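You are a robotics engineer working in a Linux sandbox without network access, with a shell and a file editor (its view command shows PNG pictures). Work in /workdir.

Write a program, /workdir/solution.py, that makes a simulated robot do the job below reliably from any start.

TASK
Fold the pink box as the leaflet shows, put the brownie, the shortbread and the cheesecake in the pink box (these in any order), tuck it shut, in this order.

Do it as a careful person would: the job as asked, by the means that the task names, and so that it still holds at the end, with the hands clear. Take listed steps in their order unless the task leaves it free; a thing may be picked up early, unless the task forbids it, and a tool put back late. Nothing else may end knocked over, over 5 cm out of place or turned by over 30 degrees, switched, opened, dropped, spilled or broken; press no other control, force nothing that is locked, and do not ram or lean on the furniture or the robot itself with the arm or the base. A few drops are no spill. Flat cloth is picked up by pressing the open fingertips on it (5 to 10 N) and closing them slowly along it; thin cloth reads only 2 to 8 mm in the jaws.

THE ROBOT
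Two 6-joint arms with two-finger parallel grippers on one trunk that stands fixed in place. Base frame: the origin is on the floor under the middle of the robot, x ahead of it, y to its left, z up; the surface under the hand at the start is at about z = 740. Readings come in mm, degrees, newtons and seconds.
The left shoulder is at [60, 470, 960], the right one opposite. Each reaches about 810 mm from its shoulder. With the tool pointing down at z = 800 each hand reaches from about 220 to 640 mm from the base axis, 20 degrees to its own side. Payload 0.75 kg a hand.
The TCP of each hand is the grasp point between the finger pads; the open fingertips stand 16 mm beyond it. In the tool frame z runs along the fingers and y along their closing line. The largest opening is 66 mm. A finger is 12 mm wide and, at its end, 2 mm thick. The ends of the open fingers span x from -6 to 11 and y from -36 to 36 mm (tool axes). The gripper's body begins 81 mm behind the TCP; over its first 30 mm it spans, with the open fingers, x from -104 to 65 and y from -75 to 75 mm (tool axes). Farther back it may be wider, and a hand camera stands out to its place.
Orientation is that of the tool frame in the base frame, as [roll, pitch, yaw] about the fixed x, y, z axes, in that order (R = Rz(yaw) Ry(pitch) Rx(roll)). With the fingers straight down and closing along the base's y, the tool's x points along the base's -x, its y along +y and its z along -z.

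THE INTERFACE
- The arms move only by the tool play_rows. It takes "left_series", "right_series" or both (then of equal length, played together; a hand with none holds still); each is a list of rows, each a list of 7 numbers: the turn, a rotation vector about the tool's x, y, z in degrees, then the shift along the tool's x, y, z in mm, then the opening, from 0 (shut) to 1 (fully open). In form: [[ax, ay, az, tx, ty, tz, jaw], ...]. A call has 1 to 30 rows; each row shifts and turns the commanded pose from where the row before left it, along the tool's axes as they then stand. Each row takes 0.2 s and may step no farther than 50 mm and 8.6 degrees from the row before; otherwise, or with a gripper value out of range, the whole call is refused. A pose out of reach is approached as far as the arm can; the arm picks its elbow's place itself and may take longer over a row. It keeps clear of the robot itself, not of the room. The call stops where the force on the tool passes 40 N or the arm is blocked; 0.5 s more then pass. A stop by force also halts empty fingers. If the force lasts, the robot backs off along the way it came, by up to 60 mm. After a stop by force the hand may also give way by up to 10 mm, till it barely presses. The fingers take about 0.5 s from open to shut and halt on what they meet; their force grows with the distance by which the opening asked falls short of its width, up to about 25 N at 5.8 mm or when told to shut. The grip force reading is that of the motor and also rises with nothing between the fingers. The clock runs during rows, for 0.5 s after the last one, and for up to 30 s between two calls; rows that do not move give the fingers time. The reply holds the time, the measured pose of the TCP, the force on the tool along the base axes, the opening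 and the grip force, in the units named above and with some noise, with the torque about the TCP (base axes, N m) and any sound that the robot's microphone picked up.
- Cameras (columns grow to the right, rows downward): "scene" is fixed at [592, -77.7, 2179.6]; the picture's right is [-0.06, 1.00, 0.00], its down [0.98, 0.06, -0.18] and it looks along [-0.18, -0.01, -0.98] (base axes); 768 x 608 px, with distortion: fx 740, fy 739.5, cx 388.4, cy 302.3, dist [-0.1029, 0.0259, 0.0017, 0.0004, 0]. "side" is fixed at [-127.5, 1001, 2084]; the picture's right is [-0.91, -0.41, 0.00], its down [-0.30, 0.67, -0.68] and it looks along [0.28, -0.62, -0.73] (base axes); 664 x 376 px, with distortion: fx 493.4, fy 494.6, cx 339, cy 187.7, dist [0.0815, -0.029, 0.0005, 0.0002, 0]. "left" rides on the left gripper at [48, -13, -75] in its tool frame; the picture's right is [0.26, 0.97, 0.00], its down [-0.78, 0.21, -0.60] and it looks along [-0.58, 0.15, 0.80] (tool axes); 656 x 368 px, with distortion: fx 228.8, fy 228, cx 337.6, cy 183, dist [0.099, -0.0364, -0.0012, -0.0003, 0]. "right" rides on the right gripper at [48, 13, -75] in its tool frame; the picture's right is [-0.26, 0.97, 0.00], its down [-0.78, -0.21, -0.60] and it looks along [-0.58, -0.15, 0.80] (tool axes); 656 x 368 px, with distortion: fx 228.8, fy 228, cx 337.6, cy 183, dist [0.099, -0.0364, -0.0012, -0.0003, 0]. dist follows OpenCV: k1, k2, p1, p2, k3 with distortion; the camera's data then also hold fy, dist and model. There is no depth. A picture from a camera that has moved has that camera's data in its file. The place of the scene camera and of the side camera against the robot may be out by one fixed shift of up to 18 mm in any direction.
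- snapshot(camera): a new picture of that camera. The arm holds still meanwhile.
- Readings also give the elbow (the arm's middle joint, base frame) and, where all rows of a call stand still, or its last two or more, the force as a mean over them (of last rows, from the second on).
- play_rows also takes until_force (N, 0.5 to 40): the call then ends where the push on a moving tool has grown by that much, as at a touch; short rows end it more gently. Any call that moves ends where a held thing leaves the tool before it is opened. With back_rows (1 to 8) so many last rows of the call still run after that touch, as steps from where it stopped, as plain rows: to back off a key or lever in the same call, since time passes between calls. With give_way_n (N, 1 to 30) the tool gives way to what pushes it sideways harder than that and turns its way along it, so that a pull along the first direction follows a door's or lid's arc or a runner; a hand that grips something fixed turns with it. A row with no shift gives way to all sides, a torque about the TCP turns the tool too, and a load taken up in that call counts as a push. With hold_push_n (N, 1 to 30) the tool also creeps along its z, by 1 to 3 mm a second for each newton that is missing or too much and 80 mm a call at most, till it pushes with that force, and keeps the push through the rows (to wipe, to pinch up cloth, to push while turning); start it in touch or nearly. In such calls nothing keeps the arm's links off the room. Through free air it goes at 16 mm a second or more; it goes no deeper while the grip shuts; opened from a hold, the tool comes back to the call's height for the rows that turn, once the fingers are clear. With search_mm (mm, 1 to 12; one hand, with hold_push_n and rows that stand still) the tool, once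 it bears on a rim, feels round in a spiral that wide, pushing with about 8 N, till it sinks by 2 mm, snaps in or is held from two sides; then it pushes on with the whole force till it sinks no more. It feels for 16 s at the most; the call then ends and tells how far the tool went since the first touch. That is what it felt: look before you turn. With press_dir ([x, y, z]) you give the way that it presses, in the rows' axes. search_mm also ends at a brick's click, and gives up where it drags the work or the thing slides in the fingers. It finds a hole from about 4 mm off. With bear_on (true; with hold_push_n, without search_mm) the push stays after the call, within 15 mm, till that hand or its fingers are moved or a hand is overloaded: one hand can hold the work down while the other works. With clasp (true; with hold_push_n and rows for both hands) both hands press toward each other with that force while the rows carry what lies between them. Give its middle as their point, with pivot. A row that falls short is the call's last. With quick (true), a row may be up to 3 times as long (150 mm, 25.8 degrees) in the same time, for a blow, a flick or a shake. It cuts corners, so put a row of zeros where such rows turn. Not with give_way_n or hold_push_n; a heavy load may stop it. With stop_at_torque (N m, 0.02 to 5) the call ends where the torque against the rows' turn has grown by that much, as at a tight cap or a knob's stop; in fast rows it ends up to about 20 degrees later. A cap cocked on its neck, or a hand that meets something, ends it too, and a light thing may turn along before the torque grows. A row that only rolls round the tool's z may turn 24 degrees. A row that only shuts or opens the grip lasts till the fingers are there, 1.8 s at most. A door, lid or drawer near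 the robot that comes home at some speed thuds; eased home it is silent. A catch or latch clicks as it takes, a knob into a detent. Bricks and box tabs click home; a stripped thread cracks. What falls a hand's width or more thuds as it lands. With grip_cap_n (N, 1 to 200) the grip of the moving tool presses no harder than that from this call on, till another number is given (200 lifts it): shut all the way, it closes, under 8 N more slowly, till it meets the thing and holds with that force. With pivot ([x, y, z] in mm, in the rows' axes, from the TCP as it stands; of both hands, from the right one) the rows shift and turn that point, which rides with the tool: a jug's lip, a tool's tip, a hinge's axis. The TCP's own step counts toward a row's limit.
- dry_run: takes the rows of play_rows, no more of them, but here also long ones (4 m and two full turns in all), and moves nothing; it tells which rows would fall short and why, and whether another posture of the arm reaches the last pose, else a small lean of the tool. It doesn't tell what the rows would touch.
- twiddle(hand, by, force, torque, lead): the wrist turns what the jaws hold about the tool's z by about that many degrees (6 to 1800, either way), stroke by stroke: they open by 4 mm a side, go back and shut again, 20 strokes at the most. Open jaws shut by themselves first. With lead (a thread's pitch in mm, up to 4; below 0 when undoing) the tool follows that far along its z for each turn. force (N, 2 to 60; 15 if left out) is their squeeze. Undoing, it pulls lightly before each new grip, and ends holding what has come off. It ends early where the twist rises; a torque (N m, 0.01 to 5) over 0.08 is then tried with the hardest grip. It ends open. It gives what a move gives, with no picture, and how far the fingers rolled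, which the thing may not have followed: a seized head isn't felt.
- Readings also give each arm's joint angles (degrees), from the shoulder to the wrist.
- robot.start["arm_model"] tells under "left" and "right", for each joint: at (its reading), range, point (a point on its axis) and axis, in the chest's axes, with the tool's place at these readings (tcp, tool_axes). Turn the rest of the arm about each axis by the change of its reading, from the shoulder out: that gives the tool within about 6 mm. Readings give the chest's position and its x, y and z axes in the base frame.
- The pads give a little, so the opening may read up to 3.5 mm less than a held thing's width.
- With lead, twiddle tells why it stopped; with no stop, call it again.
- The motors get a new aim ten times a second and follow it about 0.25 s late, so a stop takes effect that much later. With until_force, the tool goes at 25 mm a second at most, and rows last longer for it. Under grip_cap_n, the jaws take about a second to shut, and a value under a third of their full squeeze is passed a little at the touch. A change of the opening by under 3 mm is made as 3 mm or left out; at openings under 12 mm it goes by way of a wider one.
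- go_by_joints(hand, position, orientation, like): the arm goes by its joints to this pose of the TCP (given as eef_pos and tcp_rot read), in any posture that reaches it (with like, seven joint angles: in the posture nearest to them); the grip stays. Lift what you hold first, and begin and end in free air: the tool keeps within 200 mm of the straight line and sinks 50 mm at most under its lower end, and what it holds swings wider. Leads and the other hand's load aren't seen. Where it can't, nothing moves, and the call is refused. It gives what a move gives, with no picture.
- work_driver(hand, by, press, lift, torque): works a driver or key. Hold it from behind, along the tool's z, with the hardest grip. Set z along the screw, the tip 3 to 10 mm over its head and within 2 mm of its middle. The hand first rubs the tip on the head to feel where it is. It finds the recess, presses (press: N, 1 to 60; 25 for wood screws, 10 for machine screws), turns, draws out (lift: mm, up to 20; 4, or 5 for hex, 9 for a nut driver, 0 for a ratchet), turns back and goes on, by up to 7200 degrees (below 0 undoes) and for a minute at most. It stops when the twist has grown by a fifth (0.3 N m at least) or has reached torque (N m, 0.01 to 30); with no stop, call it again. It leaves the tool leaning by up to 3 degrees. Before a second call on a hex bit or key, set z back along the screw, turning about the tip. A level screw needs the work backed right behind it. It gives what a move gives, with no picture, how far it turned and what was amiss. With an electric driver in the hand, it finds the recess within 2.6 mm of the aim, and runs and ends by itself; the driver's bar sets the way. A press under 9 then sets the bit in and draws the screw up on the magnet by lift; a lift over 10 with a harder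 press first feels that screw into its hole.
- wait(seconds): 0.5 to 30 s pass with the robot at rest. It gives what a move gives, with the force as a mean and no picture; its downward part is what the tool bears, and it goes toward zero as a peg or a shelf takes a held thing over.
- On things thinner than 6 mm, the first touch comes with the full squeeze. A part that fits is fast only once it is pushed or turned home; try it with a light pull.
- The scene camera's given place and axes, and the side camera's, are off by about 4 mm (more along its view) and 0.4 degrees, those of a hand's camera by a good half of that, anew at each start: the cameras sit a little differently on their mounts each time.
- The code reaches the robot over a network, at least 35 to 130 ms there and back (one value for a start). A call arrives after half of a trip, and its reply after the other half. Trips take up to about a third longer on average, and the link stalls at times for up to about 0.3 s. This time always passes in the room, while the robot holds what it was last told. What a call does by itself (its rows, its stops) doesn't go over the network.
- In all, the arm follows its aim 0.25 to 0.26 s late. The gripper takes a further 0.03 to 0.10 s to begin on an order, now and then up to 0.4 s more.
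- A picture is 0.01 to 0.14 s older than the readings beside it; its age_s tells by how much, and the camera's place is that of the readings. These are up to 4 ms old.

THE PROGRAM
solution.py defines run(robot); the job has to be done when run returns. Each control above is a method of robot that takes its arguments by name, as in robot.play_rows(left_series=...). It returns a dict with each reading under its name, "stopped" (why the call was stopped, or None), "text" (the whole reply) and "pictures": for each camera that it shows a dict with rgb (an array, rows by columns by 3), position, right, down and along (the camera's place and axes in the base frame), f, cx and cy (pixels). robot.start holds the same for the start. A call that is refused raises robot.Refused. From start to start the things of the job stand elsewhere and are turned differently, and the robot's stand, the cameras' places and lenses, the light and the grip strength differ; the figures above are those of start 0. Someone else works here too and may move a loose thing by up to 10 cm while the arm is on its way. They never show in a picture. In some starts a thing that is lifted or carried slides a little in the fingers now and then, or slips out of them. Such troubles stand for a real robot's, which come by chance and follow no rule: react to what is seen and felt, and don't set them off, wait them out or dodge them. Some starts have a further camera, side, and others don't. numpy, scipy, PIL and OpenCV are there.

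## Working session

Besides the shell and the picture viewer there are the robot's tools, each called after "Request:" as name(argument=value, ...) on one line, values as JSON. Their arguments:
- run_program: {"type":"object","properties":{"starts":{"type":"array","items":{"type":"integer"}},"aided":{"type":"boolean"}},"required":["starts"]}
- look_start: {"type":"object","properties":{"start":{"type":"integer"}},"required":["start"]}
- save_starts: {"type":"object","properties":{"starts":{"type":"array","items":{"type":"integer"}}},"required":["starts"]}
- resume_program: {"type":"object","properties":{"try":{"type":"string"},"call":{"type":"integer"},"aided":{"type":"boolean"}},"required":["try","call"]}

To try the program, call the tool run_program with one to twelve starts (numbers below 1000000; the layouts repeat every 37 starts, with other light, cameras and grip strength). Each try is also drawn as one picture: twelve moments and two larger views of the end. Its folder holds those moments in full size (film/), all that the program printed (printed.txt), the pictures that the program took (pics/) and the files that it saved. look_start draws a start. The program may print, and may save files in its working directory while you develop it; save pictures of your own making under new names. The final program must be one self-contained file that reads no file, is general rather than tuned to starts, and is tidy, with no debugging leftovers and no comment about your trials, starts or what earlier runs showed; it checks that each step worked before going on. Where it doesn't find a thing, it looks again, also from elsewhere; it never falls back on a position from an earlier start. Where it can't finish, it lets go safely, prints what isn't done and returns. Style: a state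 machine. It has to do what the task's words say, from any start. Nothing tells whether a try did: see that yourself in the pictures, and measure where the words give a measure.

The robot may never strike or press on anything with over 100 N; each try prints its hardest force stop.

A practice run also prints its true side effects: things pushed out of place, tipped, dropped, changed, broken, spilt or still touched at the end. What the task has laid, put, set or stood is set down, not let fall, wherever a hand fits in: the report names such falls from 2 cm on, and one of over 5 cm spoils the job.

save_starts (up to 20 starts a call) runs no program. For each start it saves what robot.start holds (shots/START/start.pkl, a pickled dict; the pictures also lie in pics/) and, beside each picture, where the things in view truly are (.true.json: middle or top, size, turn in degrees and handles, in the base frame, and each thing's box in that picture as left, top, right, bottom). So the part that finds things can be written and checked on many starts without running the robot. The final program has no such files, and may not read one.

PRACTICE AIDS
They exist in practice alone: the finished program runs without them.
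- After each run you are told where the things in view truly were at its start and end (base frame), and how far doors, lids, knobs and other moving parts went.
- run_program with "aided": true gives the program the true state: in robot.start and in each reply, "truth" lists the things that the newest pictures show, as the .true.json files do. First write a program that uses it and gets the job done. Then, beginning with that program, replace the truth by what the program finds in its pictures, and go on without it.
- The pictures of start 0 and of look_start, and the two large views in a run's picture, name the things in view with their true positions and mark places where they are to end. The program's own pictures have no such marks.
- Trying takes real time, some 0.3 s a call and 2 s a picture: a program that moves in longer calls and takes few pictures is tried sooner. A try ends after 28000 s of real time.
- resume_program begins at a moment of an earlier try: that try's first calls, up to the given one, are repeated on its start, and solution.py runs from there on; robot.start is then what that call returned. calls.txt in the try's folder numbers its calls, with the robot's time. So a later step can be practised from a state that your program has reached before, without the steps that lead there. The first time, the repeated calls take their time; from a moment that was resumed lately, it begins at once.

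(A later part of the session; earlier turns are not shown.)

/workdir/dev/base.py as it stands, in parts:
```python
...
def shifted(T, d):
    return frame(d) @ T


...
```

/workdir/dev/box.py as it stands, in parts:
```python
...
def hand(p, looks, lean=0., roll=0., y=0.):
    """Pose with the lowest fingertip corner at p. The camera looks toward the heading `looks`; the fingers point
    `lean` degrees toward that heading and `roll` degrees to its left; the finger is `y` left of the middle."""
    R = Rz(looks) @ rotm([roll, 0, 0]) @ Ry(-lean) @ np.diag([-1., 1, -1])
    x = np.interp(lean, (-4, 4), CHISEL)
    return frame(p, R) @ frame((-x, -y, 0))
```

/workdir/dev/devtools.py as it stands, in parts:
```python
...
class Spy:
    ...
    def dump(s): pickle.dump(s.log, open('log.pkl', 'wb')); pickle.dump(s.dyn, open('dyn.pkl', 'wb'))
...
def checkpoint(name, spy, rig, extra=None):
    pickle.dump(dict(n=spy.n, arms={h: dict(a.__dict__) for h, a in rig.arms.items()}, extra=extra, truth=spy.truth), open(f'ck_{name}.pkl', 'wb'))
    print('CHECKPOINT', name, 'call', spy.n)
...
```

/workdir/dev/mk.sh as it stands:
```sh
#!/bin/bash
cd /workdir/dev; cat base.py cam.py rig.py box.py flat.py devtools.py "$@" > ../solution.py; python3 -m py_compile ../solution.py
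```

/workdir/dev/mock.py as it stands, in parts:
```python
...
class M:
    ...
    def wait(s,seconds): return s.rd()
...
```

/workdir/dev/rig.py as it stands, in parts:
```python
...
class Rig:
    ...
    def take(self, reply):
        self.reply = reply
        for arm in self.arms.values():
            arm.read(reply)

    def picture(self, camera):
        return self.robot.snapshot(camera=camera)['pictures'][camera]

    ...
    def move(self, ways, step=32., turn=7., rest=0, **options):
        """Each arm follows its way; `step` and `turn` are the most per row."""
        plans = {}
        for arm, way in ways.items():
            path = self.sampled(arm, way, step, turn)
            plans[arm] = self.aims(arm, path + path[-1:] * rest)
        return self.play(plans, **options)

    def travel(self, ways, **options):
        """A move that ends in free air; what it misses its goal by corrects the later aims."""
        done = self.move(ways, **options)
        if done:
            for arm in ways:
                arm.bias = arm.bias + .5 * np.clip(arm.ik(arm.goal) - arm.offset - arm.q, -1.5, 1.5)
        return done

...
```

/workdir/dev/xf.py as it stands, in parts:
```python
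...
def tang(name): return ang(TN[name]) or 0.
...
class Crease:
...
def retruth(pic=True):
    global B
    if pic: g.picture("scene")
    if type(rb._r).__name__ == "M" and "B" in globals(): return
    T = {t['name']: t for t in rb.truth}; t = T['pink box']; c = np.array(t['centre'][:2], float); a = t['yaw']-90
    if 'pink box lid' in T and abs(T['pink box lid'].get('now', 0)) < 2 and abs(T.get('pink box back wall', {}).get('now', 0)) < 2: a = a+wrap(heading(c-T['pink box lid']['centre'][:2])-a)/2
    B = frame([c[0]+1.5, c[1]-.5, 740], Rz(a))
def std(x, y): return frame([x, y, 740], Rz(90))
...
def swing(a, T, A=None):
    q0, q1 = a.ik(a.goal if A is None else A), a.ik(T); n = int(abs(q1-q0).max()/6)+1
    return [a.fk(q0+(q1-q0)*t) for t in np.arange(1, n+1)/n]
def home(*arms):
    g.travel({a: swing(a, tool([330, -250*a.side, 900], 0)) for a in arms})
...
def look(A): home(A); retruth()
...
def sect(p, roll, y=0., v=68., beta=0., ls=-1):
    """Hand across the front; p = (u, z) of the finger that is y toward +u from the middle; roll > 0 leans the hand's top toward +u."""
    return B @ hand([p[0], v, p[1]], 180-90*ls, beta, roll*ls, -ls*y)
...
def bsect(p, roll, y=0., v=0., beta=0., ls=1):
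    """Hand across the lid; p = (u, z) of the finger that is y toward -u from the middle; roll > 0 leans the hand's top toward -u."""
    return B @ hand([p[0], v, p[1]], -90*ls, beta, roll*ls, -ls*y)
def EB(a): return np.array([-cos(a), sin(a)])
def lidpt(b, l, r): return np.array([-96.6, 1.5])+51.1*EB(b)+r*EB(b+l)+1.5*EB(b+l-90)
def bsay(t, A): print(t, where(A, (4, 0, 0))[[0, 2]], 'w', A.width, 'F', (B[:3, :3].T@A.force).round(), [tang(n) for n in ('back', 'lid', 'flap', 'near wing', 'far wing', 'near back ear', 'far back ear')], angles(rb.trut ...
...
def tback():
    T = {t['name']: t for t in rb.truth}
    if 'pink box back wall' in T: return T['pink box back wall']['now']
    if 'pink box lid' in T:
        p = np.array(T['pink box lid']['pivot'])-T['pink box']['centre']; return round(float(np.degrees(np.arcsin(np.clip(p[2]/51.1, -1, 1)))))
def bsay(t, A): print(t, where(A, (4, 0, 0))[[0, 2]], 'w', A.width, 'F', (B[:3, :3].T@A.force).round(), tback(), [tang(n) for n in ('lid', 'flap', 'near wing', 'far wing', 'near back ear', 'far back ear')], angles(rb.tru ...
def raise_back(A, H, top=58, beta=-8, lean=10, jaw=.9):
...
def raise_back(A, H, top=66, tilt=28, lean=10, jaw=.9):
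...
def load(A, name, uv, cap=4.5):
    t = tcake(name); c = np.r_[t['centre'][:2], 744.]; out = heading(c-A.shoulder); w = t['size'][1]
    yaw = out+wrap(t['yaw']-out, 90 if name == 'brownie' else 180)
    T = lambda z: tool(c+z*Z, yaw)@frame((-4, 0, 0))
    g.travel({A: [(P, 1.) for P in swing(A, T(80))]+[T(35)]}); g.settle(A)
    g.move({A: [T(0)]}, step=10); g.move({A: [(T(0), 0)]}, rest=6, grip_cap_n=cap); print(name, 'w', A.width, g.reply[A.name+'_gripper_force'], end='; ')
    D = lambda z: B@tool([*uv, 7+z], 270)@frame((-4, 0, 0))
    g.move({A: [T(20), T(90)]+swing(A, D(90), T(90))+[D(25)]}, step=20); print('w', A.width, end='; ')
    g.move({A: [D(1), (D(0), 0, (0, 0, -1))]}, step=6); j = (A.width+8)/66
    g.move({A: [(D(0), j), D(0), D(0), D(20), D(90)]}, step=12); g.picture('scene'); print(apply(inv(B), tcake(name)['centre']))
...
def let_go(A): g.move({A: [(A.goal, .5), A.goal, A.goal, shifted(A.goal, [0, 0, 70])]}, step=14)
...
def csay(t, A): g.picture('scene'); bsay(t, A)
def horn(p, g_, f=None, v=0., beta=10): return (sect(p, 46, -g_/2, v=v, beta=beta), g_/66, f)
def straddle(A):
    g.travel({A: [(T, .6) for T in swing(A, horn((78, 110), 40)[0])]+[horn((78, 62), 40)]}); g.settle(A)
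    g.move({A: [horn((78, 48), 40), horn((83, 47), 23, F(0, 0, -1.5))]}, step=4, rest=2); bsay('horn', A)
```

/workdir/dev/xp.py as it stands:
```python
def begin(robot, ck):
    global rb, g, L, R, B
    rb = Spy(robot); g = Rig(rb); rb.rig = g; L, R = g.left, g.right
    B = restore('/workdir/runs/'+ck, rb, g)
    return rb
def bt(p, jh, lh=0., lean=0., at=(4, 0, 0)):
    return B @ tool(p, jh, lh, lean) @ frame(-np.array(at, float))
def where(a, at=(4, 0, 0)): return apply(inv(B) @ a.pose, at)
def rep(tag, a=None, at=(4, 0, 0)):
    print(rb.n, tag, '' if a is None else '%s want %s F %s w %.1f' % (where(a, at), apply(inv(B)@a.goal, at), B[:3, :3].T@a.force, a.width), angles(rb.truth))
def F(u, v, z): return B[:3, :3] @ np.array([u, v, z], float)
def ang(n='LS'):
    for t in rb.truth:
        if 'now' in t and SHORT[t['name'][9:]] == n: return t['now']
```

View /workdir/runs/067_start23/film.png

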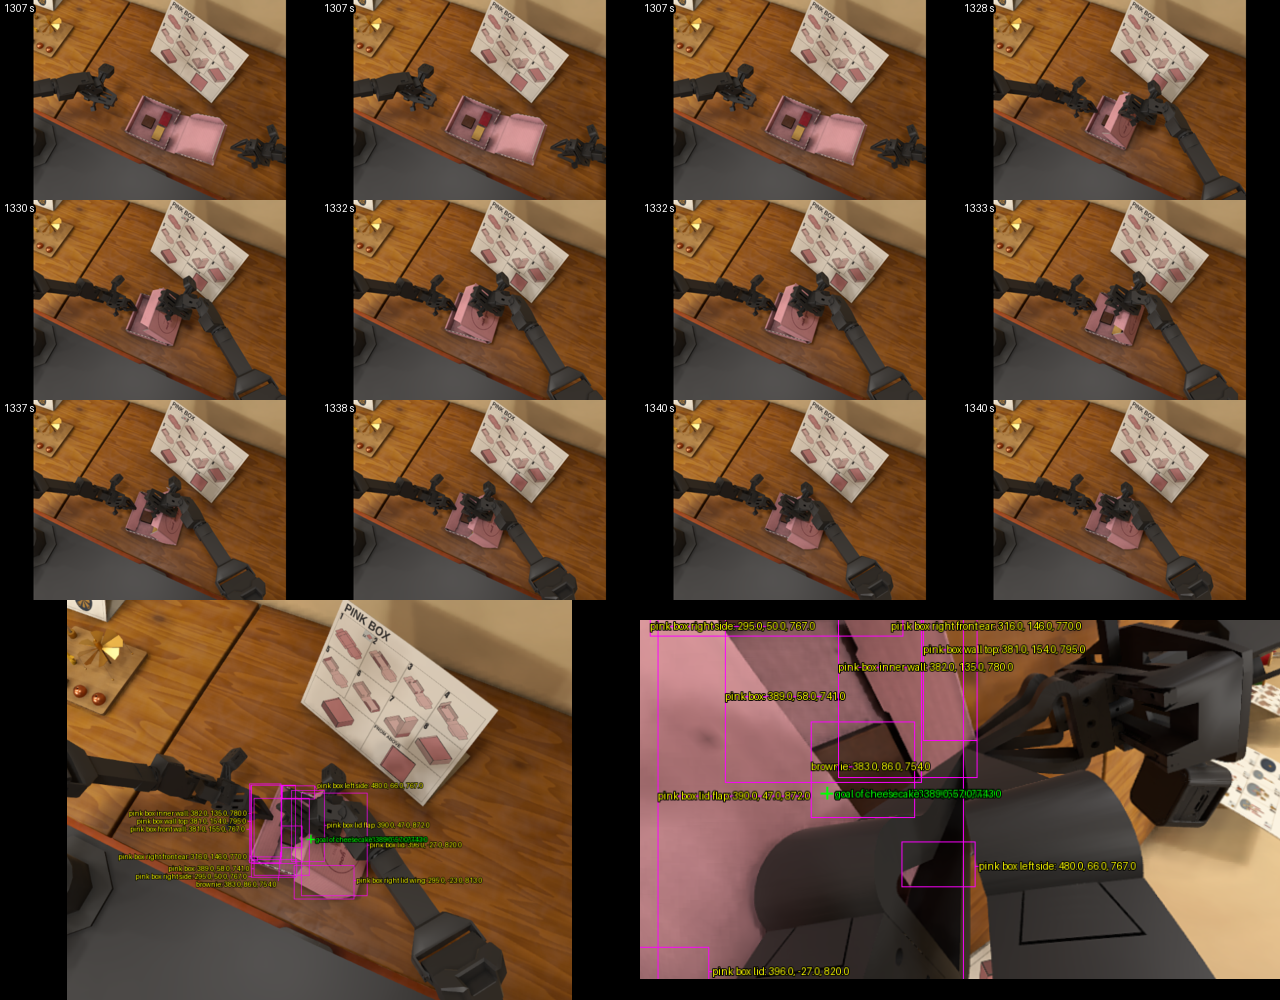

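```bash
cd /workdir; cat >> dev/xf.py <<'E'
def stick(b, l, rho=46, beta=-8, back=(0, 0), f=None, deep=25):
    p = lidpt(b, l, 183.3)-deep*EB(max(116-rho, b+l))+back
    return (bsect(p, rho, -2, beta=beta), 0., f)
E
cat > dev/f17.py <<'E'
def run(robot):
    global B
    begin(robot, '065_start23/ck_k.pkl')
    try:
        retruth(); straddle(L); b0 = tback()+tang('lid')
        g.travel({R: [shifted(R.goal, [0, -30, 0])]}); g.travel({R: [(T, 0.) for T in swing(R, stick(b0, 0, back=(-30, 0))[0])]})
        g.move({R: [stick(b, 0) for b in np.arange(b0-2, 89, 3)]}, step=12); csay('up', R)
        for lo, hi in ((0, 25), (25, 40), (40, 50), (50, 60), (60, 68), (68, 74), (74, 80)):
            g.move({R: [stick(88, l, rho=np.interp(l, (40, 80), (46, 40))) for l in np.arange(lo, hi+1, 2)]}, step=10); csay('l %d' % hi, R)
            if hi in (25, 60): checkpoint('m%d' % hi, rb, g, B)
        checkpoint('n', rb, g, B)
    finally: rb.dump()
E
dev/mk.sh xp.py xf.py f17.py; python3 dev/mock.py
```

```text
mock ok
```

Request:
resume_program(try="065_start23", call=479, aided=true)

```text
start 23: the program ran to its end; ended at 1342 s after 24 calls; force stops 2, the hardest at 40 N; side effects: treat box front is still touched; treat box lid is still touched; picture: runs/068_start23/film.png
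truly, at the start (base frame, mm): pink box middle [396.0, -62.0, 741.0], turned 178.0 degrees; brownie middle [436.0, 206.0, 751.0], turned -148.0 degrees; pink box inside top [396.0, -64.0, 743.0], turned 178.0 degrees; shortbread middle [308.0, 267.0, 749.0], turned -5.0 degrees; cheesecake middle [529.0, 270.0, 751.0], turned 179.0 degrees; pink box right side middle [279.0, -57.0, 741.0], turned to 0.0 degrees (shut 90.0, open 0.0); pink box front wall middle [401.0, 60.0, 741.0], turned to -0.0 degrees (shut 90.0, open 0.0); pink box back wall middle [391.0, -184.0, 741.0], turned to -0.0 degrees (shut 90.0, open 0.0); pink box right front ear middle [284.0, 65.0, 741.0], turned to -0.0 degrees (shut 90.0, open 0.0); pink box right back ear middle [274.0, -179.0, 741.0], turned to 0.0 degrees (shut 90.0, open 0.0); pink box wall top middle [402.0, 89.0, 741.0], turned to -0.0 degrees (shut 90.0, open 0.0); pink box left side middle [513.0, -67.0, 741.0], turned to 0.0 degrees (shut 90.0, open 0.0); pink box inner wall middle [404.0, 117.0, 741.0], turned to 0.0 degrees (shut 90.0, open 0.0); pink box left front ear middle [518.0, 55.0, 741.0], turned to -0.0 degrees (shut 90.0, open 0.0); pink box left back ear middle [508.0, -189.0, 741.0], turned to 0.0 degrees (shut 90.0, open 0.0); pink box lid middle [386.0, -301.0, 741.0], turned to 0.0 degrees (shut 90.0, open 0.0)
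truly, at the end (base frame, mm): pink box middle [384.0, 55.0, 776.0], turned -177.0 degrees; brownie middle [379.0, 84.0, 778.0], turned -88.0 degrees; pink box inside top [384.0, 54.0, 778.0], turned -177.0 degrees; shortbread middle [351.0, 24.0, 799.0], turned 2.0 degrees; cheesecake middle [424.0, 25.0, 803.0], turned -178.0 degrees; pink box wall top middle [378.0, 161.0, 791.0], turned to 71.9 degrees (shut 90.0, open 0.0); pink box inner wall middle [379.0, 149.0, 770.0], turned to 106.9 degrees (shut 90.0, open 0.0); pink box front wall middle [378.0, 154.0, 765.0], turned to 89.8 degrees (shut 90.0, open 0.0); pink box lid flap middle [378.0, 159.0, 924.0], turned to 83.1 degrees (shut 90.0, open 0.0); pink box lid middle [383.0, 66.0, 900.0], turned to 40.5 degrees (shut 90.0, open 0.0); pink box right front ear middle [316.0, 148.0, 767.0], turned to 89.6 degrees (shut 90.0, open 0.0); pink box left lid wing middle [475.0, 83.0, 884.0], turned to 74.3 degrees (shut 90.0, open 0.0); pink box right lid wing middle [293.0, 73.0, 884.0], turned to 82.5 degrees (shut 90.0, open 0.0); pink box left side middle [476.0, 69.0, 800.0], turned to 87.9 degrees (shut 90.0, open 0.0); pink box right side middle [291.0, 59.0, 800.0], turned to 88.8 degrees (shut 90.0, open 0.0); pink box back wall middle [388.0, -25.0, 835.0], turned to 91.2 degrees (shut 90.0, open 0.0)
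truly, parts that move: pink box right side turns from 90 (shut) to 0 (open) degrees: 0 at the start, 0 to 88.9 on the way, 88.8 at the end; pink box front wall turns from 90 (shut) to 0 (open) degrees: -0 at the start, -0 to 90.1 on the way, 89.8 at the end; pink box back wall turns from 90 (shut) to 0 (open) degrees: -0 at the start, -0 to 91.2 on the way, 91.2 at the end; pink box right front ear turns from 90 (shut) to 0 (open) degrees: -0 at the start, -0 to 89.7 on the way, 89.6 at the end; pink box right back ear turns from 90 (shut) to 0 (open) degrees: 0 at the start, 0 to 90.6 on the way, 90.6 at the end; pink box wall top turns from 90 (shut) to 0 (open) degrees: -0 at the start, -0 to 74 on the way, 71.9 at the end; pink box left side turns from 90 (shut) to 0 (open) degrees: 0 at the start, 0 to 88.6 on the way, 87.9 at the end; pink box inner wall turns from 90 (shut) to 0 (open) degrees: 0 at the start, 0 to 106.9 on the way, 106.9 at the end
horn [91.9 39.3] w 22.6 F [ 1.  0. -3.] 35 [-1.2, 81.7, 82.6, 78.9, 0.0, 96.3]  [372, 48, 741] y-180 t0;
up [-106.6  207.9] w 0.0 F [-3.  3. -0.] 83.7 [6.1, 81.7, 82.6, 78.9, 0.0, 0.0]  [372, 47, 741] y-180 t0;
l 25 [-44.1 198. ] w 0.0 F [-7.  5. -0.] 90.5 [20.5, 81.7, 82.6, 78.9, 0.0, 0.0]  [372, 47, 741] y-180 t0;
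CHECKPOINT m25 call 491
l 40 [ -7.6 178.3] w 0.0 F [-6.  5.  0.] 90.5 [35.8, 81.7, 82.5, 78.9, 0.0, 0.0]  [372, 47, 741] y-180 t0;
l 50 [ 14.  173.1] w 0.0 F [-12.   6.   9.] 90.7 [41.0, 81.7, 82.5, 77.2, 0.0, 0.0]  [376, 49, 746] y-179 t3;
l 60 [ 39.7 182.2] w 0.0 F [-14.   9.  21.] 91.0 [41.0, 81.7, 82.5, 76.0, 0.0, 0.0]  [380, 51, 760] y-178 t11;
CHECKPOINT m60 call 497
l 68 [ 57.  186.4] w 0.0 F [-16.  10.  28.] 91.2 [40.9, 81.7, 82.5, 75.2, 0.0, 0.0]  [382, 53, 769] y-177 t16;
   !! 500 ['stopped in row 4 (right hand): the force on the tool passed its limit at 40 N (the readings are from after the stop); the commanded pose is now the measured one']
   STOP stopped in row 4 (right hand): the force on the tool passed its limit at 40 N (the readings are from after the stop); the commanded pose is now the measured one []
l 74 [ 70.6 192.6] w 0.0 F [ 3. -3.  3.] 91.2 [40.1, 81.8, 82.5, 75.0, 0.0, 0.0]  [383, 54, 775] y-177 t20;
   !! 502 ['stopped in row 13 (right hand): the force on the tool passed its limit at 40 N (the readings are from after the stop); the commanded pose is now the measured one']
   STOP stopped in row 13 (right hand): the force on the tool passed its limit at 40 N (the readings are from after the stop); the commanded pose is now the measured one []
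l 80 [ 74.  191.5] w 0.0 F [ 2. -3.  4.] 91.2 [40.5, 83.1, 82.5, 74.2, 0.0, 0.0]  [384, 55, 776] y-177 t21;
CHECKPOINT n call 503
```

```bash
cd /workdir; cat >> dev/xf.py <<'E'
def crush(A, name, along, ls, beta, end=18, D=49, press=12, wait=10):
    c = Crease(name, along, ls, beta)
    def Q(roll, g_, z=0., f=0.): return (B @ hand(c.h+c.n*D+Z*(3+z), c.looks, beta, -roll*ls, ls*g_/2), g_/66, (0, 0, -f))
    say = lambda t: print(t, 'w', A.width, 'a', tang(name), 'F', (B[:3, :3].T@A.force).round(), end='; ')
    g.travel({A: [(T, 1.) for T in swing(A, Q(3, 66, 85)[0])]+[Q(3, 66, 14)]})
    g.move({A: [Q(3, 66, 1), Q(3, 66, 0, press)]}, step=4, grip_cap_n=200); say('pin')
    way = [Q(r, g_, 0, press) for r, g_ in ((12, 65), (20, 62), (26, 57), (30, 48), (30, 40), (30, 32), (30, 25), (30, end))]
    g.move({A: way}, turn=3, rest=3); say('down')
    g.take(rb.wait(seconds=wait)); say('held')
    g.move({A: way[-2:1:-1]+[Q(20, 66, 0, press), Q(12, 66), Q(12, 66, 10), Q(12, 66, 70)]}, step=12); rep('crushed')
E
cat > dev/f18.py <<'E'
def run(robot):
    global B
    begin(robot, '065_start23/ck_e.pkl')
    try:
        retruth()
        crush(R, 'near wing', -245, -1, 0, 22); look(R)
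        crush(R, 'far wing', -245, 1, 0, 22); look(R)
        crush(R, 'flap', 0, 1, 0, 15); look(R); rep('done')
        checkpoint('e', rb, g, B)
        raise_back(R)
        B = std(370, 50); g.move({L: [sect((93.3, 30), 0, v=0, beta=10)]}, step=14)
        let_go(L); home(L); retruth(); bsay('free', R)
        checkpoint('l', rb, g, B)
        load(L, 'cheesecake', (-42, -36), 4); load(L, 'shortbread', (-42, 36), 4); load(L, 'brownie', (23, 0), 4)
        home(L); retruth(); bsay('loaded', R)
        checkpoint('k', rb, g, B)
    finally: rb.dump()
E
sed -i 's/g.move({A: \[T(0)\]}, step=10); g.move({A: \[(T(0), 0)\]}, rest=6, grip_cap_n=cap)/g.move({A: [T(0)]}, step=10); g.move({A: [(T(0), (w-7)\/66)]}, rest=6, grip_cap_n=cap)/; s/g.move({A: \[D(1), (D(0), 0, (0, 0, -1))\]}, step=6)/g.move({A: [D(1), (D(0), None, (0, 0, -1))]}, step=6)/' dev/xf.py
dev/mk.sh xp.py xf.py f18.py; python3 dev/mock.py
```

```text
mock ok
```

Request:
resume_program(try="065_start23", call=428, aided=true)

```text
start 23: the program ran to its end; ended at 1385 s after 73 calls; force stops 0; side effects: none; picture: runs/069_start23/film.png
truly, at the start (base frame, mm): pink box middle [396.0, -62.0, 741.0], turned 178.0 degrees; brownie middle [436.0, 206.0, 751.0], turned -148.0 degrees; pink box inside top [396.0, -64.0, 743.0], turned 178.0 degrees; shortbread middle [308.0, 267.0, 749.0], turned -5.0 degrees; cheesecake middle [529.0, 270.0, 751.0], turned 179.0 degrees; pink box right side middle [279.0, -57.0, 741.0], turned to 0.0 degrees (shut 90.0, open 0.0); pink box front wall middle [401.0, 60.0, 741.0], turned to -0.0 degrees (shut 90.0, open 0.0); pink box back wall middle [391.0, -184.0, 741.0], turned to -0.0 degrees (shut 90.0, open 0.0); pink box right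 front ear middle [284.0, 65.0, 741.0], turned to -0.0 degrees (shut 90.0, open 0.0); pink box right back ear middle [274.0, -179.0, 741.0], turned to 0.0 degrees (shut 90.0, open 0.0); pink box wall top middle [402.0, 89.0, 741.0], turned to -0.0 degrees (shut 90.0, open 0.0); pink box left side middle [513.0, -67.0, 741.0], turned to 0.0 degrees (shut 90.0, open 0.0); pink box inner wall middle [404.0, 117.0, 741.0], turned to 0.0 degrees (shut 90.0, open 0.0); pink box left front ear middle [518.0, 55.0, 741.0], turned to -0.0 degrees (shut 90.0, open 0.0); pink box left back ear middle [508.0, -189.0, 741.0], turned to 0.0 degrees (shut 90.0, open 0.0); pink box lid middle [386.0, -301.0, 741.0], turned to 0.0 degrees (shut 90.0, open 0.0)
truly, at the end (base frame, mm): pink box middle [369.0, 44.0, 741.0], turned -180.0 degrees; brownie middle [368.0, 72.0, 754.0], turned -91.0 degrees; pink box inside top [369.0, 43.0, 743.0], turned -180.0 degrees; shortbread middle [336.0, 10.0, 752.0], turned -1.0 degrees; cheesecake middle [409.0, 6.0, 754.0], turned 179.0 degrees; pink box lid flap middle [372.0, -235.0, 885.0], turned to 96.7 degrees (shut 90.0, open 0.0); pink box lid middle [371.0, -172.0, 820.0], turned to -1.4 degrees (shut 90.0, open 0.0); pink box wall top middle [369.0, 138.0, 793.0], turned to 74.2 degrees (shut 90.0, open 0.0); pink box left lid wing middle [458.0, -163.0, 838.0], turned to 91.2 degrees (shut 90.0, open 0.0); pink box right lid wing middle [284.0, -164.0, 838.0], turned to 89.6 degrees (shut 90.0, open 0.0); pink box front wall middle [369.0, 141.0, 767.0], turned to 89.7 degrees (shut 90.0, open 0.0); pink box inner wall middle [369.0, 134.0, 769.0], turned to 104.7 degrees (shut 90.0, open 0.0); pink box left front ear middle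 [431.0, 138.0, 768.0], turned to 89.6 degrees (shut 90.0, open 0.0); pink box right side middle [277.0, 44.0, 767.0], turned to 88.8 degrees (shut 90.0, open 0.0); pink box back wall middle [370.0, -74.0, 756.0], turned to 34.1 degrees (shut 90.0, open 0.0); pink box left side middle [462.0, 45.0, 767.0], turned to 88.6 degrees (shut 90.0, open 0.0)
truly, parts that move: pink box right side turns from 90 (shut) to 0 (open) degrees: 0 at the start, 0 to 89 on the way, 88.8 at the end; pink box front wall turns from 90 (shut) to 0 (open) degrees: -0 at the start, -0 to 90.4 on the way, 89.7 at the end; pink box back wall turns from 90 (shut) to 0 (open) degrees: -0 at the start, -0.1 to 34.9 on the way, 34.1 at the end; pink box right front ear turns from 90 (shut) to 0 (open) degrees: -0 at the start, -0 to -0 on the way, -0 at the end; pink box right back ear turns from 90 (shut) to 0 (open) degrees: 0 at the start, 0 to 151.9 on the way, 90.4 at the end; pink box wall top turns from 90 (shut) to 0 (open) degrees: -0 at the start, -0 to 80.1 on the way, 74.2 at the end; pink box left side turns from 90 (shut) to 0 (open) degrees: 0 at the start, 0 to 88.9 on the way, 88.6 at the end; pink box inner wall turns from 90 (shut) to 0 (open) degrees: 0 at the start, 0 to 104.8 on the way, 104.7 at the end
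pin w 65.3 a 83.0 F [-2.  3. 20.]; down w 20.8 a 149.5 F [-4. 11. 21.]; held w 20.5 a 149.9 F [-4. 10. 20.]; 434 crushed  FW=90 WT=77 IW=104 LS=89 RS=89 lf=90 rb=91 FL=82 RW=90 | [404, -12, 742] y176 t0
pin w 65.9 a 79.0 F [-2.  4. 20.]; down w 22.1 a 151.8 F [-0. -5. 10.]; held w 21.6 a 152.7 F [-0. -6. 11.]; 441 crushed  FW=90 WT=76 IW=104 LS=89 RS=89 lb=103 lf=90 FL=82 LW=91 | [402, -12, 742] y175 t0
pin w 65.8 a 82.3 F [ 0. -0. 13.]; down w 13.9 a 161.5 F [-11.   7.  18.]; held w 13.8 a 161.8 F [-10.   5.  16.]; 448 crushed  FW=90 WT=76 IW=104 LS=89 RS=89 lb=103 lf=90 FL=97 LW=91 RW=90 | [404, -10, 741] y175 t0
450 done  FW=90 WT=76 IW=104 LS=89 RS=89 lb=103 lf=90 rb=90 FL=97 RW=90 | [404, -10, 741] y175 t0
CHECKPOINT e call 450
grip [-250.6   22.4] w 1.9 F [ 0. -0.  3.] -0.0 [0.0, 97.0, 88.7, 0.0, 90.5, 0.0]  [403, -10, 741] y175 t0;
lifted [-203.8  116.7] w 1.8 F [-8.  4.  0.] 31.5 [10.3, 97.0, 90.0, 0.0, 90.5, 0.0]  [403, -12, 743] y176 t1;
rest [-221.6  136.9] w 32.8 F [-2. -0. -3.] 8 [-2.5, 97.0, 89.6, 0.0, 90.5, 102.8]  [404, -11, 741] y176 t0;
under [-293.1   30.7] w 65.8 F [-1.  3.  2.] 7.0 [-2.5, 97.0, 89.6, 91.2, 0.0, 0.0]  [404, -11, 741] y176 t0;
up [-206.   192.9] w 65.9 F [-2.  1. -4.] 43 [11.2, 97.0, 89.6, 91.2, 0.0, 102.8]  [404, -11, 742] y176 t0;
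up [-65.1 234.2] w 65.8 F [-4.  4. -0.] 78 [11.0, 97.0, 89.6, 91.2, 0.0, 102.8]  [404, -11, 742] y176 t0;
held [-63.3 235.7] w 65.8 F [-4.  4.  0.] 86 [9.4, 97.0, 89.6, 91.2, 0.0, 102.8]  [404, -12, 741] y176 t0;
rest [-286.4  147.1] w 65.8 F [ 1. -1.  2.] 36 [-0.7, 96.7, 89.6, 91.2, 0.0, 102.8]  [404, -12, 741] y176 t0;
free [-342.2  146.2] w 65.8 F [1. 1. 2.] 34.9 [-0.8, 96.7, 89.6, 91.2, 0.0, 0.0]  [369, 47, 741] y-180 t0;
CHECKPOINT l call 469
cheesecake w 36.5 2.8; w 36.5; [-38.5 -37.5  14. ]
shortbread w 34.9 2.6; w 34.9; [-36.5  34.5  12. ]
   !! 494 ['stopped in row 7 (left hand): the held thing left the tool; the commanded pose is now the measured one']
brownie w 43.5 2.6; w 43.5; [25.5  2.5 14. ]
loaded [-340.  144.] w 65.8 F [ 1. -0.  0.] 34.1 [-1.4, 96.7, 89.6, 91.2, 0.0, 0.0]  [369, 44, 741] y-180 t0;
CHECKPOINT k call 501
```

```bash
cd /workdir; sed -i 's/065_start23/069_start23/' dev/f17.py; dev/mk.sh xp.py xf.py f17.py; python3 dev/mock.py
```

```text
mock ok
```

Request:
resume_program(try="069_start23", call=501, aided=true)

```text
start 23: the program ran to its end; ended at 1419 s after 25 calls; force stops 0; side effects: treat box front is still touched; treat box lid is still touched; treat box flap is still touched; picture: runs/070_start23/film.png
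truly, at the start (base frame, mm): pink box middle [396.0, -62.0, 741.0], turned 178.0 degrees; brownie middle [436.0, 206.0, 751.0], turned -148.0 degrees; pink box inside top [396.0, -64.0, 743.0], turned 178.0 degrees; shortbread middle [308.0, 267.0, 749.0], turned -5.0 degrees; cheesecake middle [529.0, 270.0, 751.0], turned 179.0 degrees; pink box right side middle [279.0, -57.0, 741.0], turned to 0.0 degrees (shut 90.0, open 0.0); pink box front wall middle [401.0, 60.0, 741.0], turned to -0.0 degrees (shut 90.0, open 0.0); pink box back wall middle [391.0, -184.0, 741.0], turned to -0.0 degrees (shut 90.0, open 0.0); pink box right front ear middle [284.0, 65.0, 741.0], turned to -0.0 degrees (shut 90.0, open 0.0); pink box right back ear middle [274.0, -179.0, 741.0], turned to 0.0 degrees (shut 90.0, open 0.0); pink box wall top middle [402.0, 89.0, 741.0], turned to -0.0 degrees (shut 90.0, open 0.0); pink box left side middle [513.0, -67.0, 741.0], turned to 0.0 degrees (shut 90.0, open 0.0); pink box inner wall middle [404.0, 117.0, 741.0], turned to 0.0 degrees (shut 90.0, open 0.0); pink box left front ear middle [518.0, 55.0, 741.0], turned to -0.0 degrees (shut 90.0, open 0.0); pink box left back ear middle [508.0, -189.0, 741.0], turned to 0.0 degrees (shut 90.0, open 0.0); pink box lid middle [386.0, -301.0, 741.0], turned to 0.0 degrees (shut 90.0, open 0.0)
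truly, at the end (base frame, mm): pink box middle [370.0, 44.0, 741.0], turned -180.0 degrees; brownie middle [368.0, 72.0, 754.0], turned -91.0 degrees; pink box inside top [370.0, 42.0, 743.0], turned -180.0 degrees; shortbread middle [336.0, 10.0, 752.0], turned -1.0 degrees; cheesecake middle [409.0, 5.0, 754.0], turned 179.0 degrees; pink box wall top middle [369.0, 137.0, 793.0], turned to 74.2 degrees (shut 90.0, open 0.0); pink box lid flap middle [369.0, 125.0, 808.0], turned to 107.1 degrees (shut 90.0, open 0.0); pink box front wall middle [369.0, 141.0, 767.0], turned to 89.7 degrees (shut 90.0, open 0.0); pink box inner wall middle [369.0, 134.0, 769.0], turned to 104.7 degrees (shut 90.0, open 0.0); pink box lid middle [370.0, 38.0, 811.0], turned to 78.2 degrees (shut 90.0, open 0.0); pink box left lid wing middle [456.0, 46.0, 792.0], turned to 91.1 degrees (shut 90.0, open 0.0); pink box left side middle [462.0, 45.0, 767.0], turned to 88.6 degrees (shut 90.0, open 0.0); pink box right lid wing middle [283.0, 44.0, 792.0], turned to 89.5 degrees (shut 90.0, open 0.0); pink box right side middle [278.0, 43.0, 767.0], turned to 88.7 degrees (shut 90.0, open 0.0); pink box back wall middle [371.0, -53.0, 767.0], turned to 90.5 degrees (shut 90.0, open 0.0); pink box left back ear middle [434.0, -45.0, 768.0], turned to 97.7 degrees (shut 90.0, open 0.0)
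truly, parts that move: pink box right side turns from 90 (shut) to 0 (open) degrees: 0 at the start, 0 to 89 on the way, 88.7 at the end; pink box front wall turns from 90 (shut) to 0 (open) degrees: -0 at the start, -0 to 90.4 on the way, 89.7 at the end; pink box back wall turns from 90 (shut) to 0 (open) degrees: -0 at the start, -0.1 to 90.5 on the way, 90.5 at the end; pink box right front ear turns from 90 (shut) to 0 (open) degrees: -0 at the start, -0 to -0 on the way, -0 at the end; pink box right back ear turns from 90 (shut) to 0 (open) degrees: 0 at the start, 0 to 90.6 on the way, 90.4 at the end; pink box wall top turns from 90 (shut) to 0 (open) degrees: -0 at the start, -0 to 76.7 on the way, 74.2 at the end; pink box left side turns from 90 (shut) to 0 (open) degrees: 0 at the start, 0 to 88.7 on the way, 88.6 at the end; pink box inner wall turns from 90 (shut) to 0 (open) degrees: 0 at the start, 0 to 104.8 on the way, 104.7 at the end
horn [92.  39.2] w 22.6 F [ 1.  1. -4.] 35 [-1.4, 96.6, 89.6, 91.2, 0.0, 97.7]  [369, 44, 741] y-180 t0;
up [-107.3  207.8] w 0.0 F [-4.  5. -1.] 83.4 [5.9, 96.6, 89.6, 91.2, 0.0, 0.0]  [370, 44, 741] y-180 t0;
l 25 [-46.5 196.8] w 0.0 F [-5.  5.  0.] 90.5 [19.7, 96.6, 89.6, 91.1, 0.0, 0.0]  [370, 44, 741] y-180 t0;
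CHECKPOINT m25 call 514
l 40 [ -9.9 176.4] w 0.0 F [-7.  6.  0.] 90.5 [35.4, 96.6, 89.5, 91.1, 0.0, 0.0]  [370, 44, 741] y-180 t0;
l 50 [ 14.  155.8] w 0.0 F [-7.  5.  1.] 90.5 [47.4, 96.6, 89.5, 91.1, 0.0, 0.0]  [370, 44, 741] y-180 t0;
l 60 [ 30.6 135. ] w 0.0 F [-8.  6.  1.] 90.5 [57.7, 96.6, 89.5, 91.1, 0.0, 0.0]  [370, 44, 741] y-180 t0;
CHECKPOINT m60 call 520
l 68 [ 40.7 116.5] w 0.0 F [-7.  5.  1.] 90.5 [65.7, 96.6, 89.5, 91.1, 0.0, 0.0]  [370, 44, 741] y-180 t0;
l 74 [ 47.6 102.6] w 0.0 F [-10.   7.   4.] 90.5 [71.5, 96.7, 89.5, 91.1, 0.0, 0.0]  [370, 44, 741] y-180 t0;
l 80 [51.2 85.8] w 0.0 F [-8.  5.  2.] 90.5 [78.1, 107.1, 89.5, 91.1, 0.0, 0.0]  [370, 44, 741] y-180 t0;
CHECKPOINT n call 526
```

```bash
cd /workdir; cat > dev/f19.py <<'E'
def run(robot):
    global B
    begin(robot, '070_start23/ck_n.pkl')
    try:
        g.picture('scene')
        g.move({R: [stick(88, l, rho=40) for l in (81, 82, 83)]}, step=10); csay('l 83', R)
        g.move({L: [horn((85, 49), 28), horn((100, 66), 30), horn((130, 90), 30)]}, step=6); csay('L out', R)
        for l in (87, 90, 92):
            g.move({R: [stick(88, l, rho=40, f=(0, 0, -4*(l > 88)-6*(l > 90)))]}, step=3, rest=3); csay('l %d' % l, R)
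        g.take(rb.wait(seconds=10)); csay('held', R)
        checkpoint('p', rb, g, B)
        g.move({R: [stick(88, 88, rho=40), stick(88, 80, rho=40), stick(88, 70, rho=40)]}, step=6); csay('off', R)
        g.take(rb.wait(seconds=20)); csay('later', R)
        home(L); home(R); csay('home', R)
    finally: rb.dump()
E
dev/mk.sh xp.py xf.py f19.py; python3 dev/mock.py
```

```text
mock ok
```

Request:
resume_program(try="070_start23", call=526, aided=true)

```text
start 23: the program ran to its end; ended at 1471 s after 20 calls; force stops 0; side effects: none; picture: runs/071_start23/film.png
truly, at the start (base frame, mm): pink box middle [396.0, -62.0, 741.0], turned 178.0 degrees; brownie middle [436.0, 206.0, 751.0], turned -148.0 degrees; pink box inside top [396.0, -64.0, 743.0], turned 178.0 degrees; shortbread middle [308.0, 267.0, 749.0], turned -5.0 degrees; cheesecake middle [529.0, 270.0, 751.0], turned 179.0 degrees; pink box right side middle [279.0, -57.0, 741.0], turned to 0.0 degrees (shut 90.0, open 0.0); pink box front wall middle [401.0, 60.0, 741.0], turned to -0.0 degrees (shut 90.0, open 0.0); pink box back wall middle [391.0, -184.0, 741.0], turned to -0.0 degrees (shut 90.0, open 0.0); pink box right front ear middle [284.0, 65.0, 741.0], turned to -0.0 degrees (shut 90.0, open 0.0); pink box right back ear middle [274.0, -179.0, 741.0], turned to 0.0 degrees (shut 90.0, open 0.0); pink box wall top middle [402.0, 89.0, 741.0], turned to -0.0 degrees (shut 90.0, open 0.0); pink box left side middle [513.0, -67.0, 741.0], turned to 0.0 degrees (shut 90.0, open 0.0); pink box inner wall middle [404.0, 117.0, 741.0], turned to 0.0 degrees (shut 90.0, open 0.0); pink box left front ear middle [518.0, 55.0, 741.0], turned to -0.0 degrees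 (shut 90.0, open 0.0); pink box left back ear middle [508.0, -189.0, 741.0], turned to 0.0 degrees (shut 90.0, open 0.0); pink box lid middle [386.0, -301.0, 741.0], turned to 0.0 degrees (shut 90.0, open 0.0)
truly, at the end (base frame, mm): pink box middle [370.0, 44.0, 741.0], turned -179.0 degrees; brownie middle [368.0, 72.0, 754.0], turned -90.0 degrees; pink box inside top [370.0, 42.0, 743.0], turned -179.0 degrees; shortbread middle [336.0, 10.0, 752.0], turned -1.0 degrees; cheesecake middle [409.0, 5.0, 754.0], turned 179.0 degrees; pink box lid flap middle [369.0, 96.0, 886.0], turned to 96.8 degrees (shut 90.0, open 0.0); pink box wall top middle [369.0, 137.0, 793.0], turned to 74.2 degrees (shut 90.0, open 0.0); pink box front wall middle [369.0, 140.0, 767.0], turned to 89.7 degrees (shut 90.0, open 0.0); pink box inner wall middle [369.0, 133.0, 769.0], turned to 104.7 degrees (shut 90.0, open 0.0); pink box right lid wing middle [283.0, 27.0, 834.0], turned to 89.5 degrees (shut 90.0, open 0.0); pink box back wall middle [371.0, -57.0, 767.0], turned to 82.0 degrees (shut 90.0, open 0.0); pink box right back ear middle [307.0, -51.0, 767.0], turned to 89.1 degrees (shut 90.0, open 0.0); pink box lid middle [370.0, 13.0, 848.0], turned to 60.3 degrees (shut 90.0, open 0.0); pink box right side middle [278.0, 43.0, 767.0], turned to 89.4 degrees (shut 90.0, open 0.0); pink box left lid wing middle [456.0, 28.0, 834.0], turned to 91.1 degrees (shut 90.0, open 0.0); pink box left back ear middle [434.0, -49.0, 767.0], turned to 89.6 degrees (shut 90.0, open 0.0)
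truly, parts that move: pink box right side turns from 90 (shut) to 0 (open) degrees: 0 at the start, 0 to 89.5 on the way, 89.4 at the end; pink box front wall turns from 90 (shut) to 0 (open) degrees: -0 at the start, -0 to 89.7 on the way, 89.7 at the end; pink box back wall turns from 90 (shut) to 0 (open) degrees: -0 at the start, -0 to 90.5 on the way, 82 at the end; pink box right front ear turns from 90 (shut) to 0 (open) degrees: -0 at the start, -0 to -0 on the way, -0 at the end; pink box right back ear turns from 90 (shut) to 0 (open) degrees: 0 at the start, 0 to 89.1 on the way, 89.1 at the end; pink box wall top turns from 90 (shut) to 0 (open) degrees: -0 at the start, -0 to 74.2 on the way, 74.2 at the end; pink box left side turns from 90 (shut) to 0 (open) degrees: 0 at the start, 0 to 89.8 on the way, 89.7 at the end; pink box inner wall turns from 90 (shut) to 0 (open) degrees: 0 at the start, 0 to 104.7 on the way, 104.7 at the end
l 83 [53.8 77.7] w 0.0 F [-7.  5.  4.] 90.5 [81.2, 109.7, 89.5, 91.1, 0.0, 0.0]  [370, 44, 741] y-180 t0;
L out [54.2 76.7] w 0.0 F [-6.  5.  2.] 90.5 [81.7, 97.0, 89.5, 91.1, 0.0, 0.0]  [370, 44, 741] y-179 t0;
l 87 [55.3 64.2] w 0.0 F [-6.  5.  3.] 90.5 [86.4, 96.9, 89.5, 91.1, 0.0, 0.0]  [370, 44, 741] y-179 t0;
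l 90 [56.  52.2] w 0.0 F [-2.  3.  3.] 90.5 [90.9, 96.8, 89.5, 91.1, 0.0, 0.0]  [370, 43, 741] y-179 t0;
l 92 [56.1 49.6] w 0.0 F [-2.  2. 10.] 90.5 [91.7, 97.2, 89.5, 91.1, 0.0, 0.0]  [370, 44, 741] y-179 t0;
held [56.2 49.5] w 0.0 F [-3.  0.  9.] 90.5 [91.7, 97.9, 89.5, 91.1, 0.0, 0.0]  [370, 44, 741] y-179 t0;
CHECKPOINT p call 539
off [ 44.9 103.4] w 0.0 F [ 6. -6. -3.] 86.0 [75.9, 96.9, 89.5, 91.1, 0.0, 0.0]  [370, 44, 741] y-179 t0;
later [ 43.8 106.2] w 0.0 F [ 3. -2. -3.] 85.6 [75.1, 96.9, 89.5, 91.1, 0.0, 0.0]  [370, 44, 741] y-179 t0;
home [-293.   164.6] w 0.0 F [ 3. -4. -1.] 82.0 [60.3, 96.8, 89.5, 91.1, 89.1, 0.0]  [370, 44, 741] y-179 t0;
```

```bash
cd /workdir; cat dev/f10.py; grep -v '^ *!!' runs/056_start23/printed.txt | cut -c1-250 | head -30
```

```text
def run(robot):
    global B
    begin(robot, '054_start23/ck_a.pkl')
    A = L; H = R
    P = lambda z, u=105: B@hand([u, -45, z], 270, 0, 54)
    g.move({L: [shifted(L.goal, [0, 0, 60])]}); home(L)
    g.move({H: [P(58), (P(51), 0, (0, 0, -34))]}, step=3, rest=8); fsay('press', H)
    for k in range(5): g.take(rb.wait(seconds=6)); fsay('held', H)
    print(g.reply['text'], list(g.reply))
    g.move({H: [(P(54), 0), P(62), P(75)]}, step=4, rest=8); fsay('off', H)
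    checkpoint('a', rb, g, B); rb.dump()
carried w 1.8 22: w 49.0 (80.5, 30.0) F [ -0. -10.  25.]; 30: w 38.6 (80.5, 13.5) F [-2. -2. 26.]; far wing prise w 50.4 38.6 0.0 ang 13.5 F [-1.6 -1.9 25.6]
296 prised  FW=90 WT=80 LS=89 lb=64 rb=79 rf=90 LW=14 | [378, -35, 742] y179 t0
in w 44.2 a 13.5; shut w 7.8 a 42.0; top w 6.2 a 115.8; held w 6.2 a 116.7; 305 rest  FW=90 WT=80 LS=89 lb=64 rb=79 rf=90 LW=66 RW=1 | [383, -41, 741] y179 t0
in w 43.8 a 66.0; shut w 2.9 a 78.2; top w 3.5 a 133.0; held w 3.5 a 133.5; 314 rest  FW=90 WT=80 LS=89 lb=64 rb=79 rf=90 LW=79 RW=1 | [381, -47, 741] y180 t0
316 fw  FW=90 WT=80 RS=89 lb=64 rb=79 rf=90 LW=79 RW=1 | [381, -47, 741] y180 t0
CHECKPOINT w call 316
22: w 44.6 (80.4, 28.0) F [-9.  8. 22.]; 30: w 43.5 (80.4, 36.3) F [-10.   5.  20.]; flap prise w 45.8 43.5 8.3 ang 36.3 F [-9.5  5.5 20.2]
322 prised  FW=90 WT=80 IW=99 lb=64 rb=79 rf=90 FL=13 LW=79 RW=1 | [382, -34, 742] y-180 t0
in w 44.2 a 13.3; shut w 3.8 a 61.8; top w 1.8 a 135.6; held w 1.8 a 135.8; 331 rest  FW=90 WT=80 IW=99 lb=64 rb=79 rf=90 FL=76 LW=79 RW=1 | [379, -47, 742] y-179 t0
in w 43.8 a 75.5; shut w 1.8 a 84.2; top w 1.8 a 138.9; held w 1.8 a 139.0; 340 rest  FW=90 WT=80 IW=99 lb=64 rb=79 rf=90 FL=83 LW=79 RW=1 | [372, -48, 742] y-178 t0
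342 fl  FW=90 WT=80 RS=89 lb=64 rb=79 rf=90 FL=83 LW=79 RW=1 | [372, -48, 742] y-178 t0
CHECKPOINT f call 342
carried w 1.9 22: w 41.4 (80.3, 26.1) F [-1.  8. 18.]; 30: w 40.5 (80.3, 33.3) F [-1.  8. 15.]; near wing prise w 42.6 40.5 8.9 ang 33.3 F [-1.3  7.6 15.2]
357 prised  FW=90 WT=80 RS=89 lb=64 rb=79 rf=90 FL=83 LW=79 RW=11 | [456, 12, 742] y-178 t0
   STOP stopped in row 9 (right hand): the force on the tool passed its limit at 40 N (the readings are from after the stop); the commanded pose is now the measured one []
in w 45.0 a 11.2; shut w 6.2 a 32.4;    !! 364 ['stopped in row 6 (right hand): the held thing left the tool; the commanded pose is now the measured one']
top w 0.0 a 13.6; held w 0.0 a 13.6; 367 rest  FW=90 WT=80 RS=89 lb=64 rb=79 rf=90 FL=82 LW=79 RW=14 | [474, 16, 742] y-176 t0
   STOP stopped in row 9 (right hand): the force on the tool passed its limit at 42 N (the readings are from after the stop); the commanded pose is now the measured one []
in w 44.0 a 13.6;    !! 372 ['stopped in row 4 (right hand): the force on the tool passed its limit at 40 N (the readings are from after the stop); the commanded pose is now the measured one']
   STOP stopped in row 4 (right hand): the force on the tool passed its limit at 40 N (the readings are from after the stop); the commanded pose is now the measured one []
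shut w 7.0 a 40.3; Traceback (most recent call last):
  File "<frozen runpy>", line 203, in _run_module_as_main
  File "<frozen runpy>", line 88, in _run_code
  File "solution.py", line 724, in run
    fold(R, 'near wing', (-225, -1, 0), (-225, -1, 0)); rep('nw')
    ~~~~^^^^^^^^^^^^^^^^^^^^^^^^^^^^^^^^^^^^^^^^^^^^^^
  File "solution.py", line 654, in fold
    scoop(A, name, *sc, a, rho=np.interp(a, (45, 75), (15, 5)), top=140, lag=lag, wait=10 if a > 40 else 2, to=to); look(A)
```

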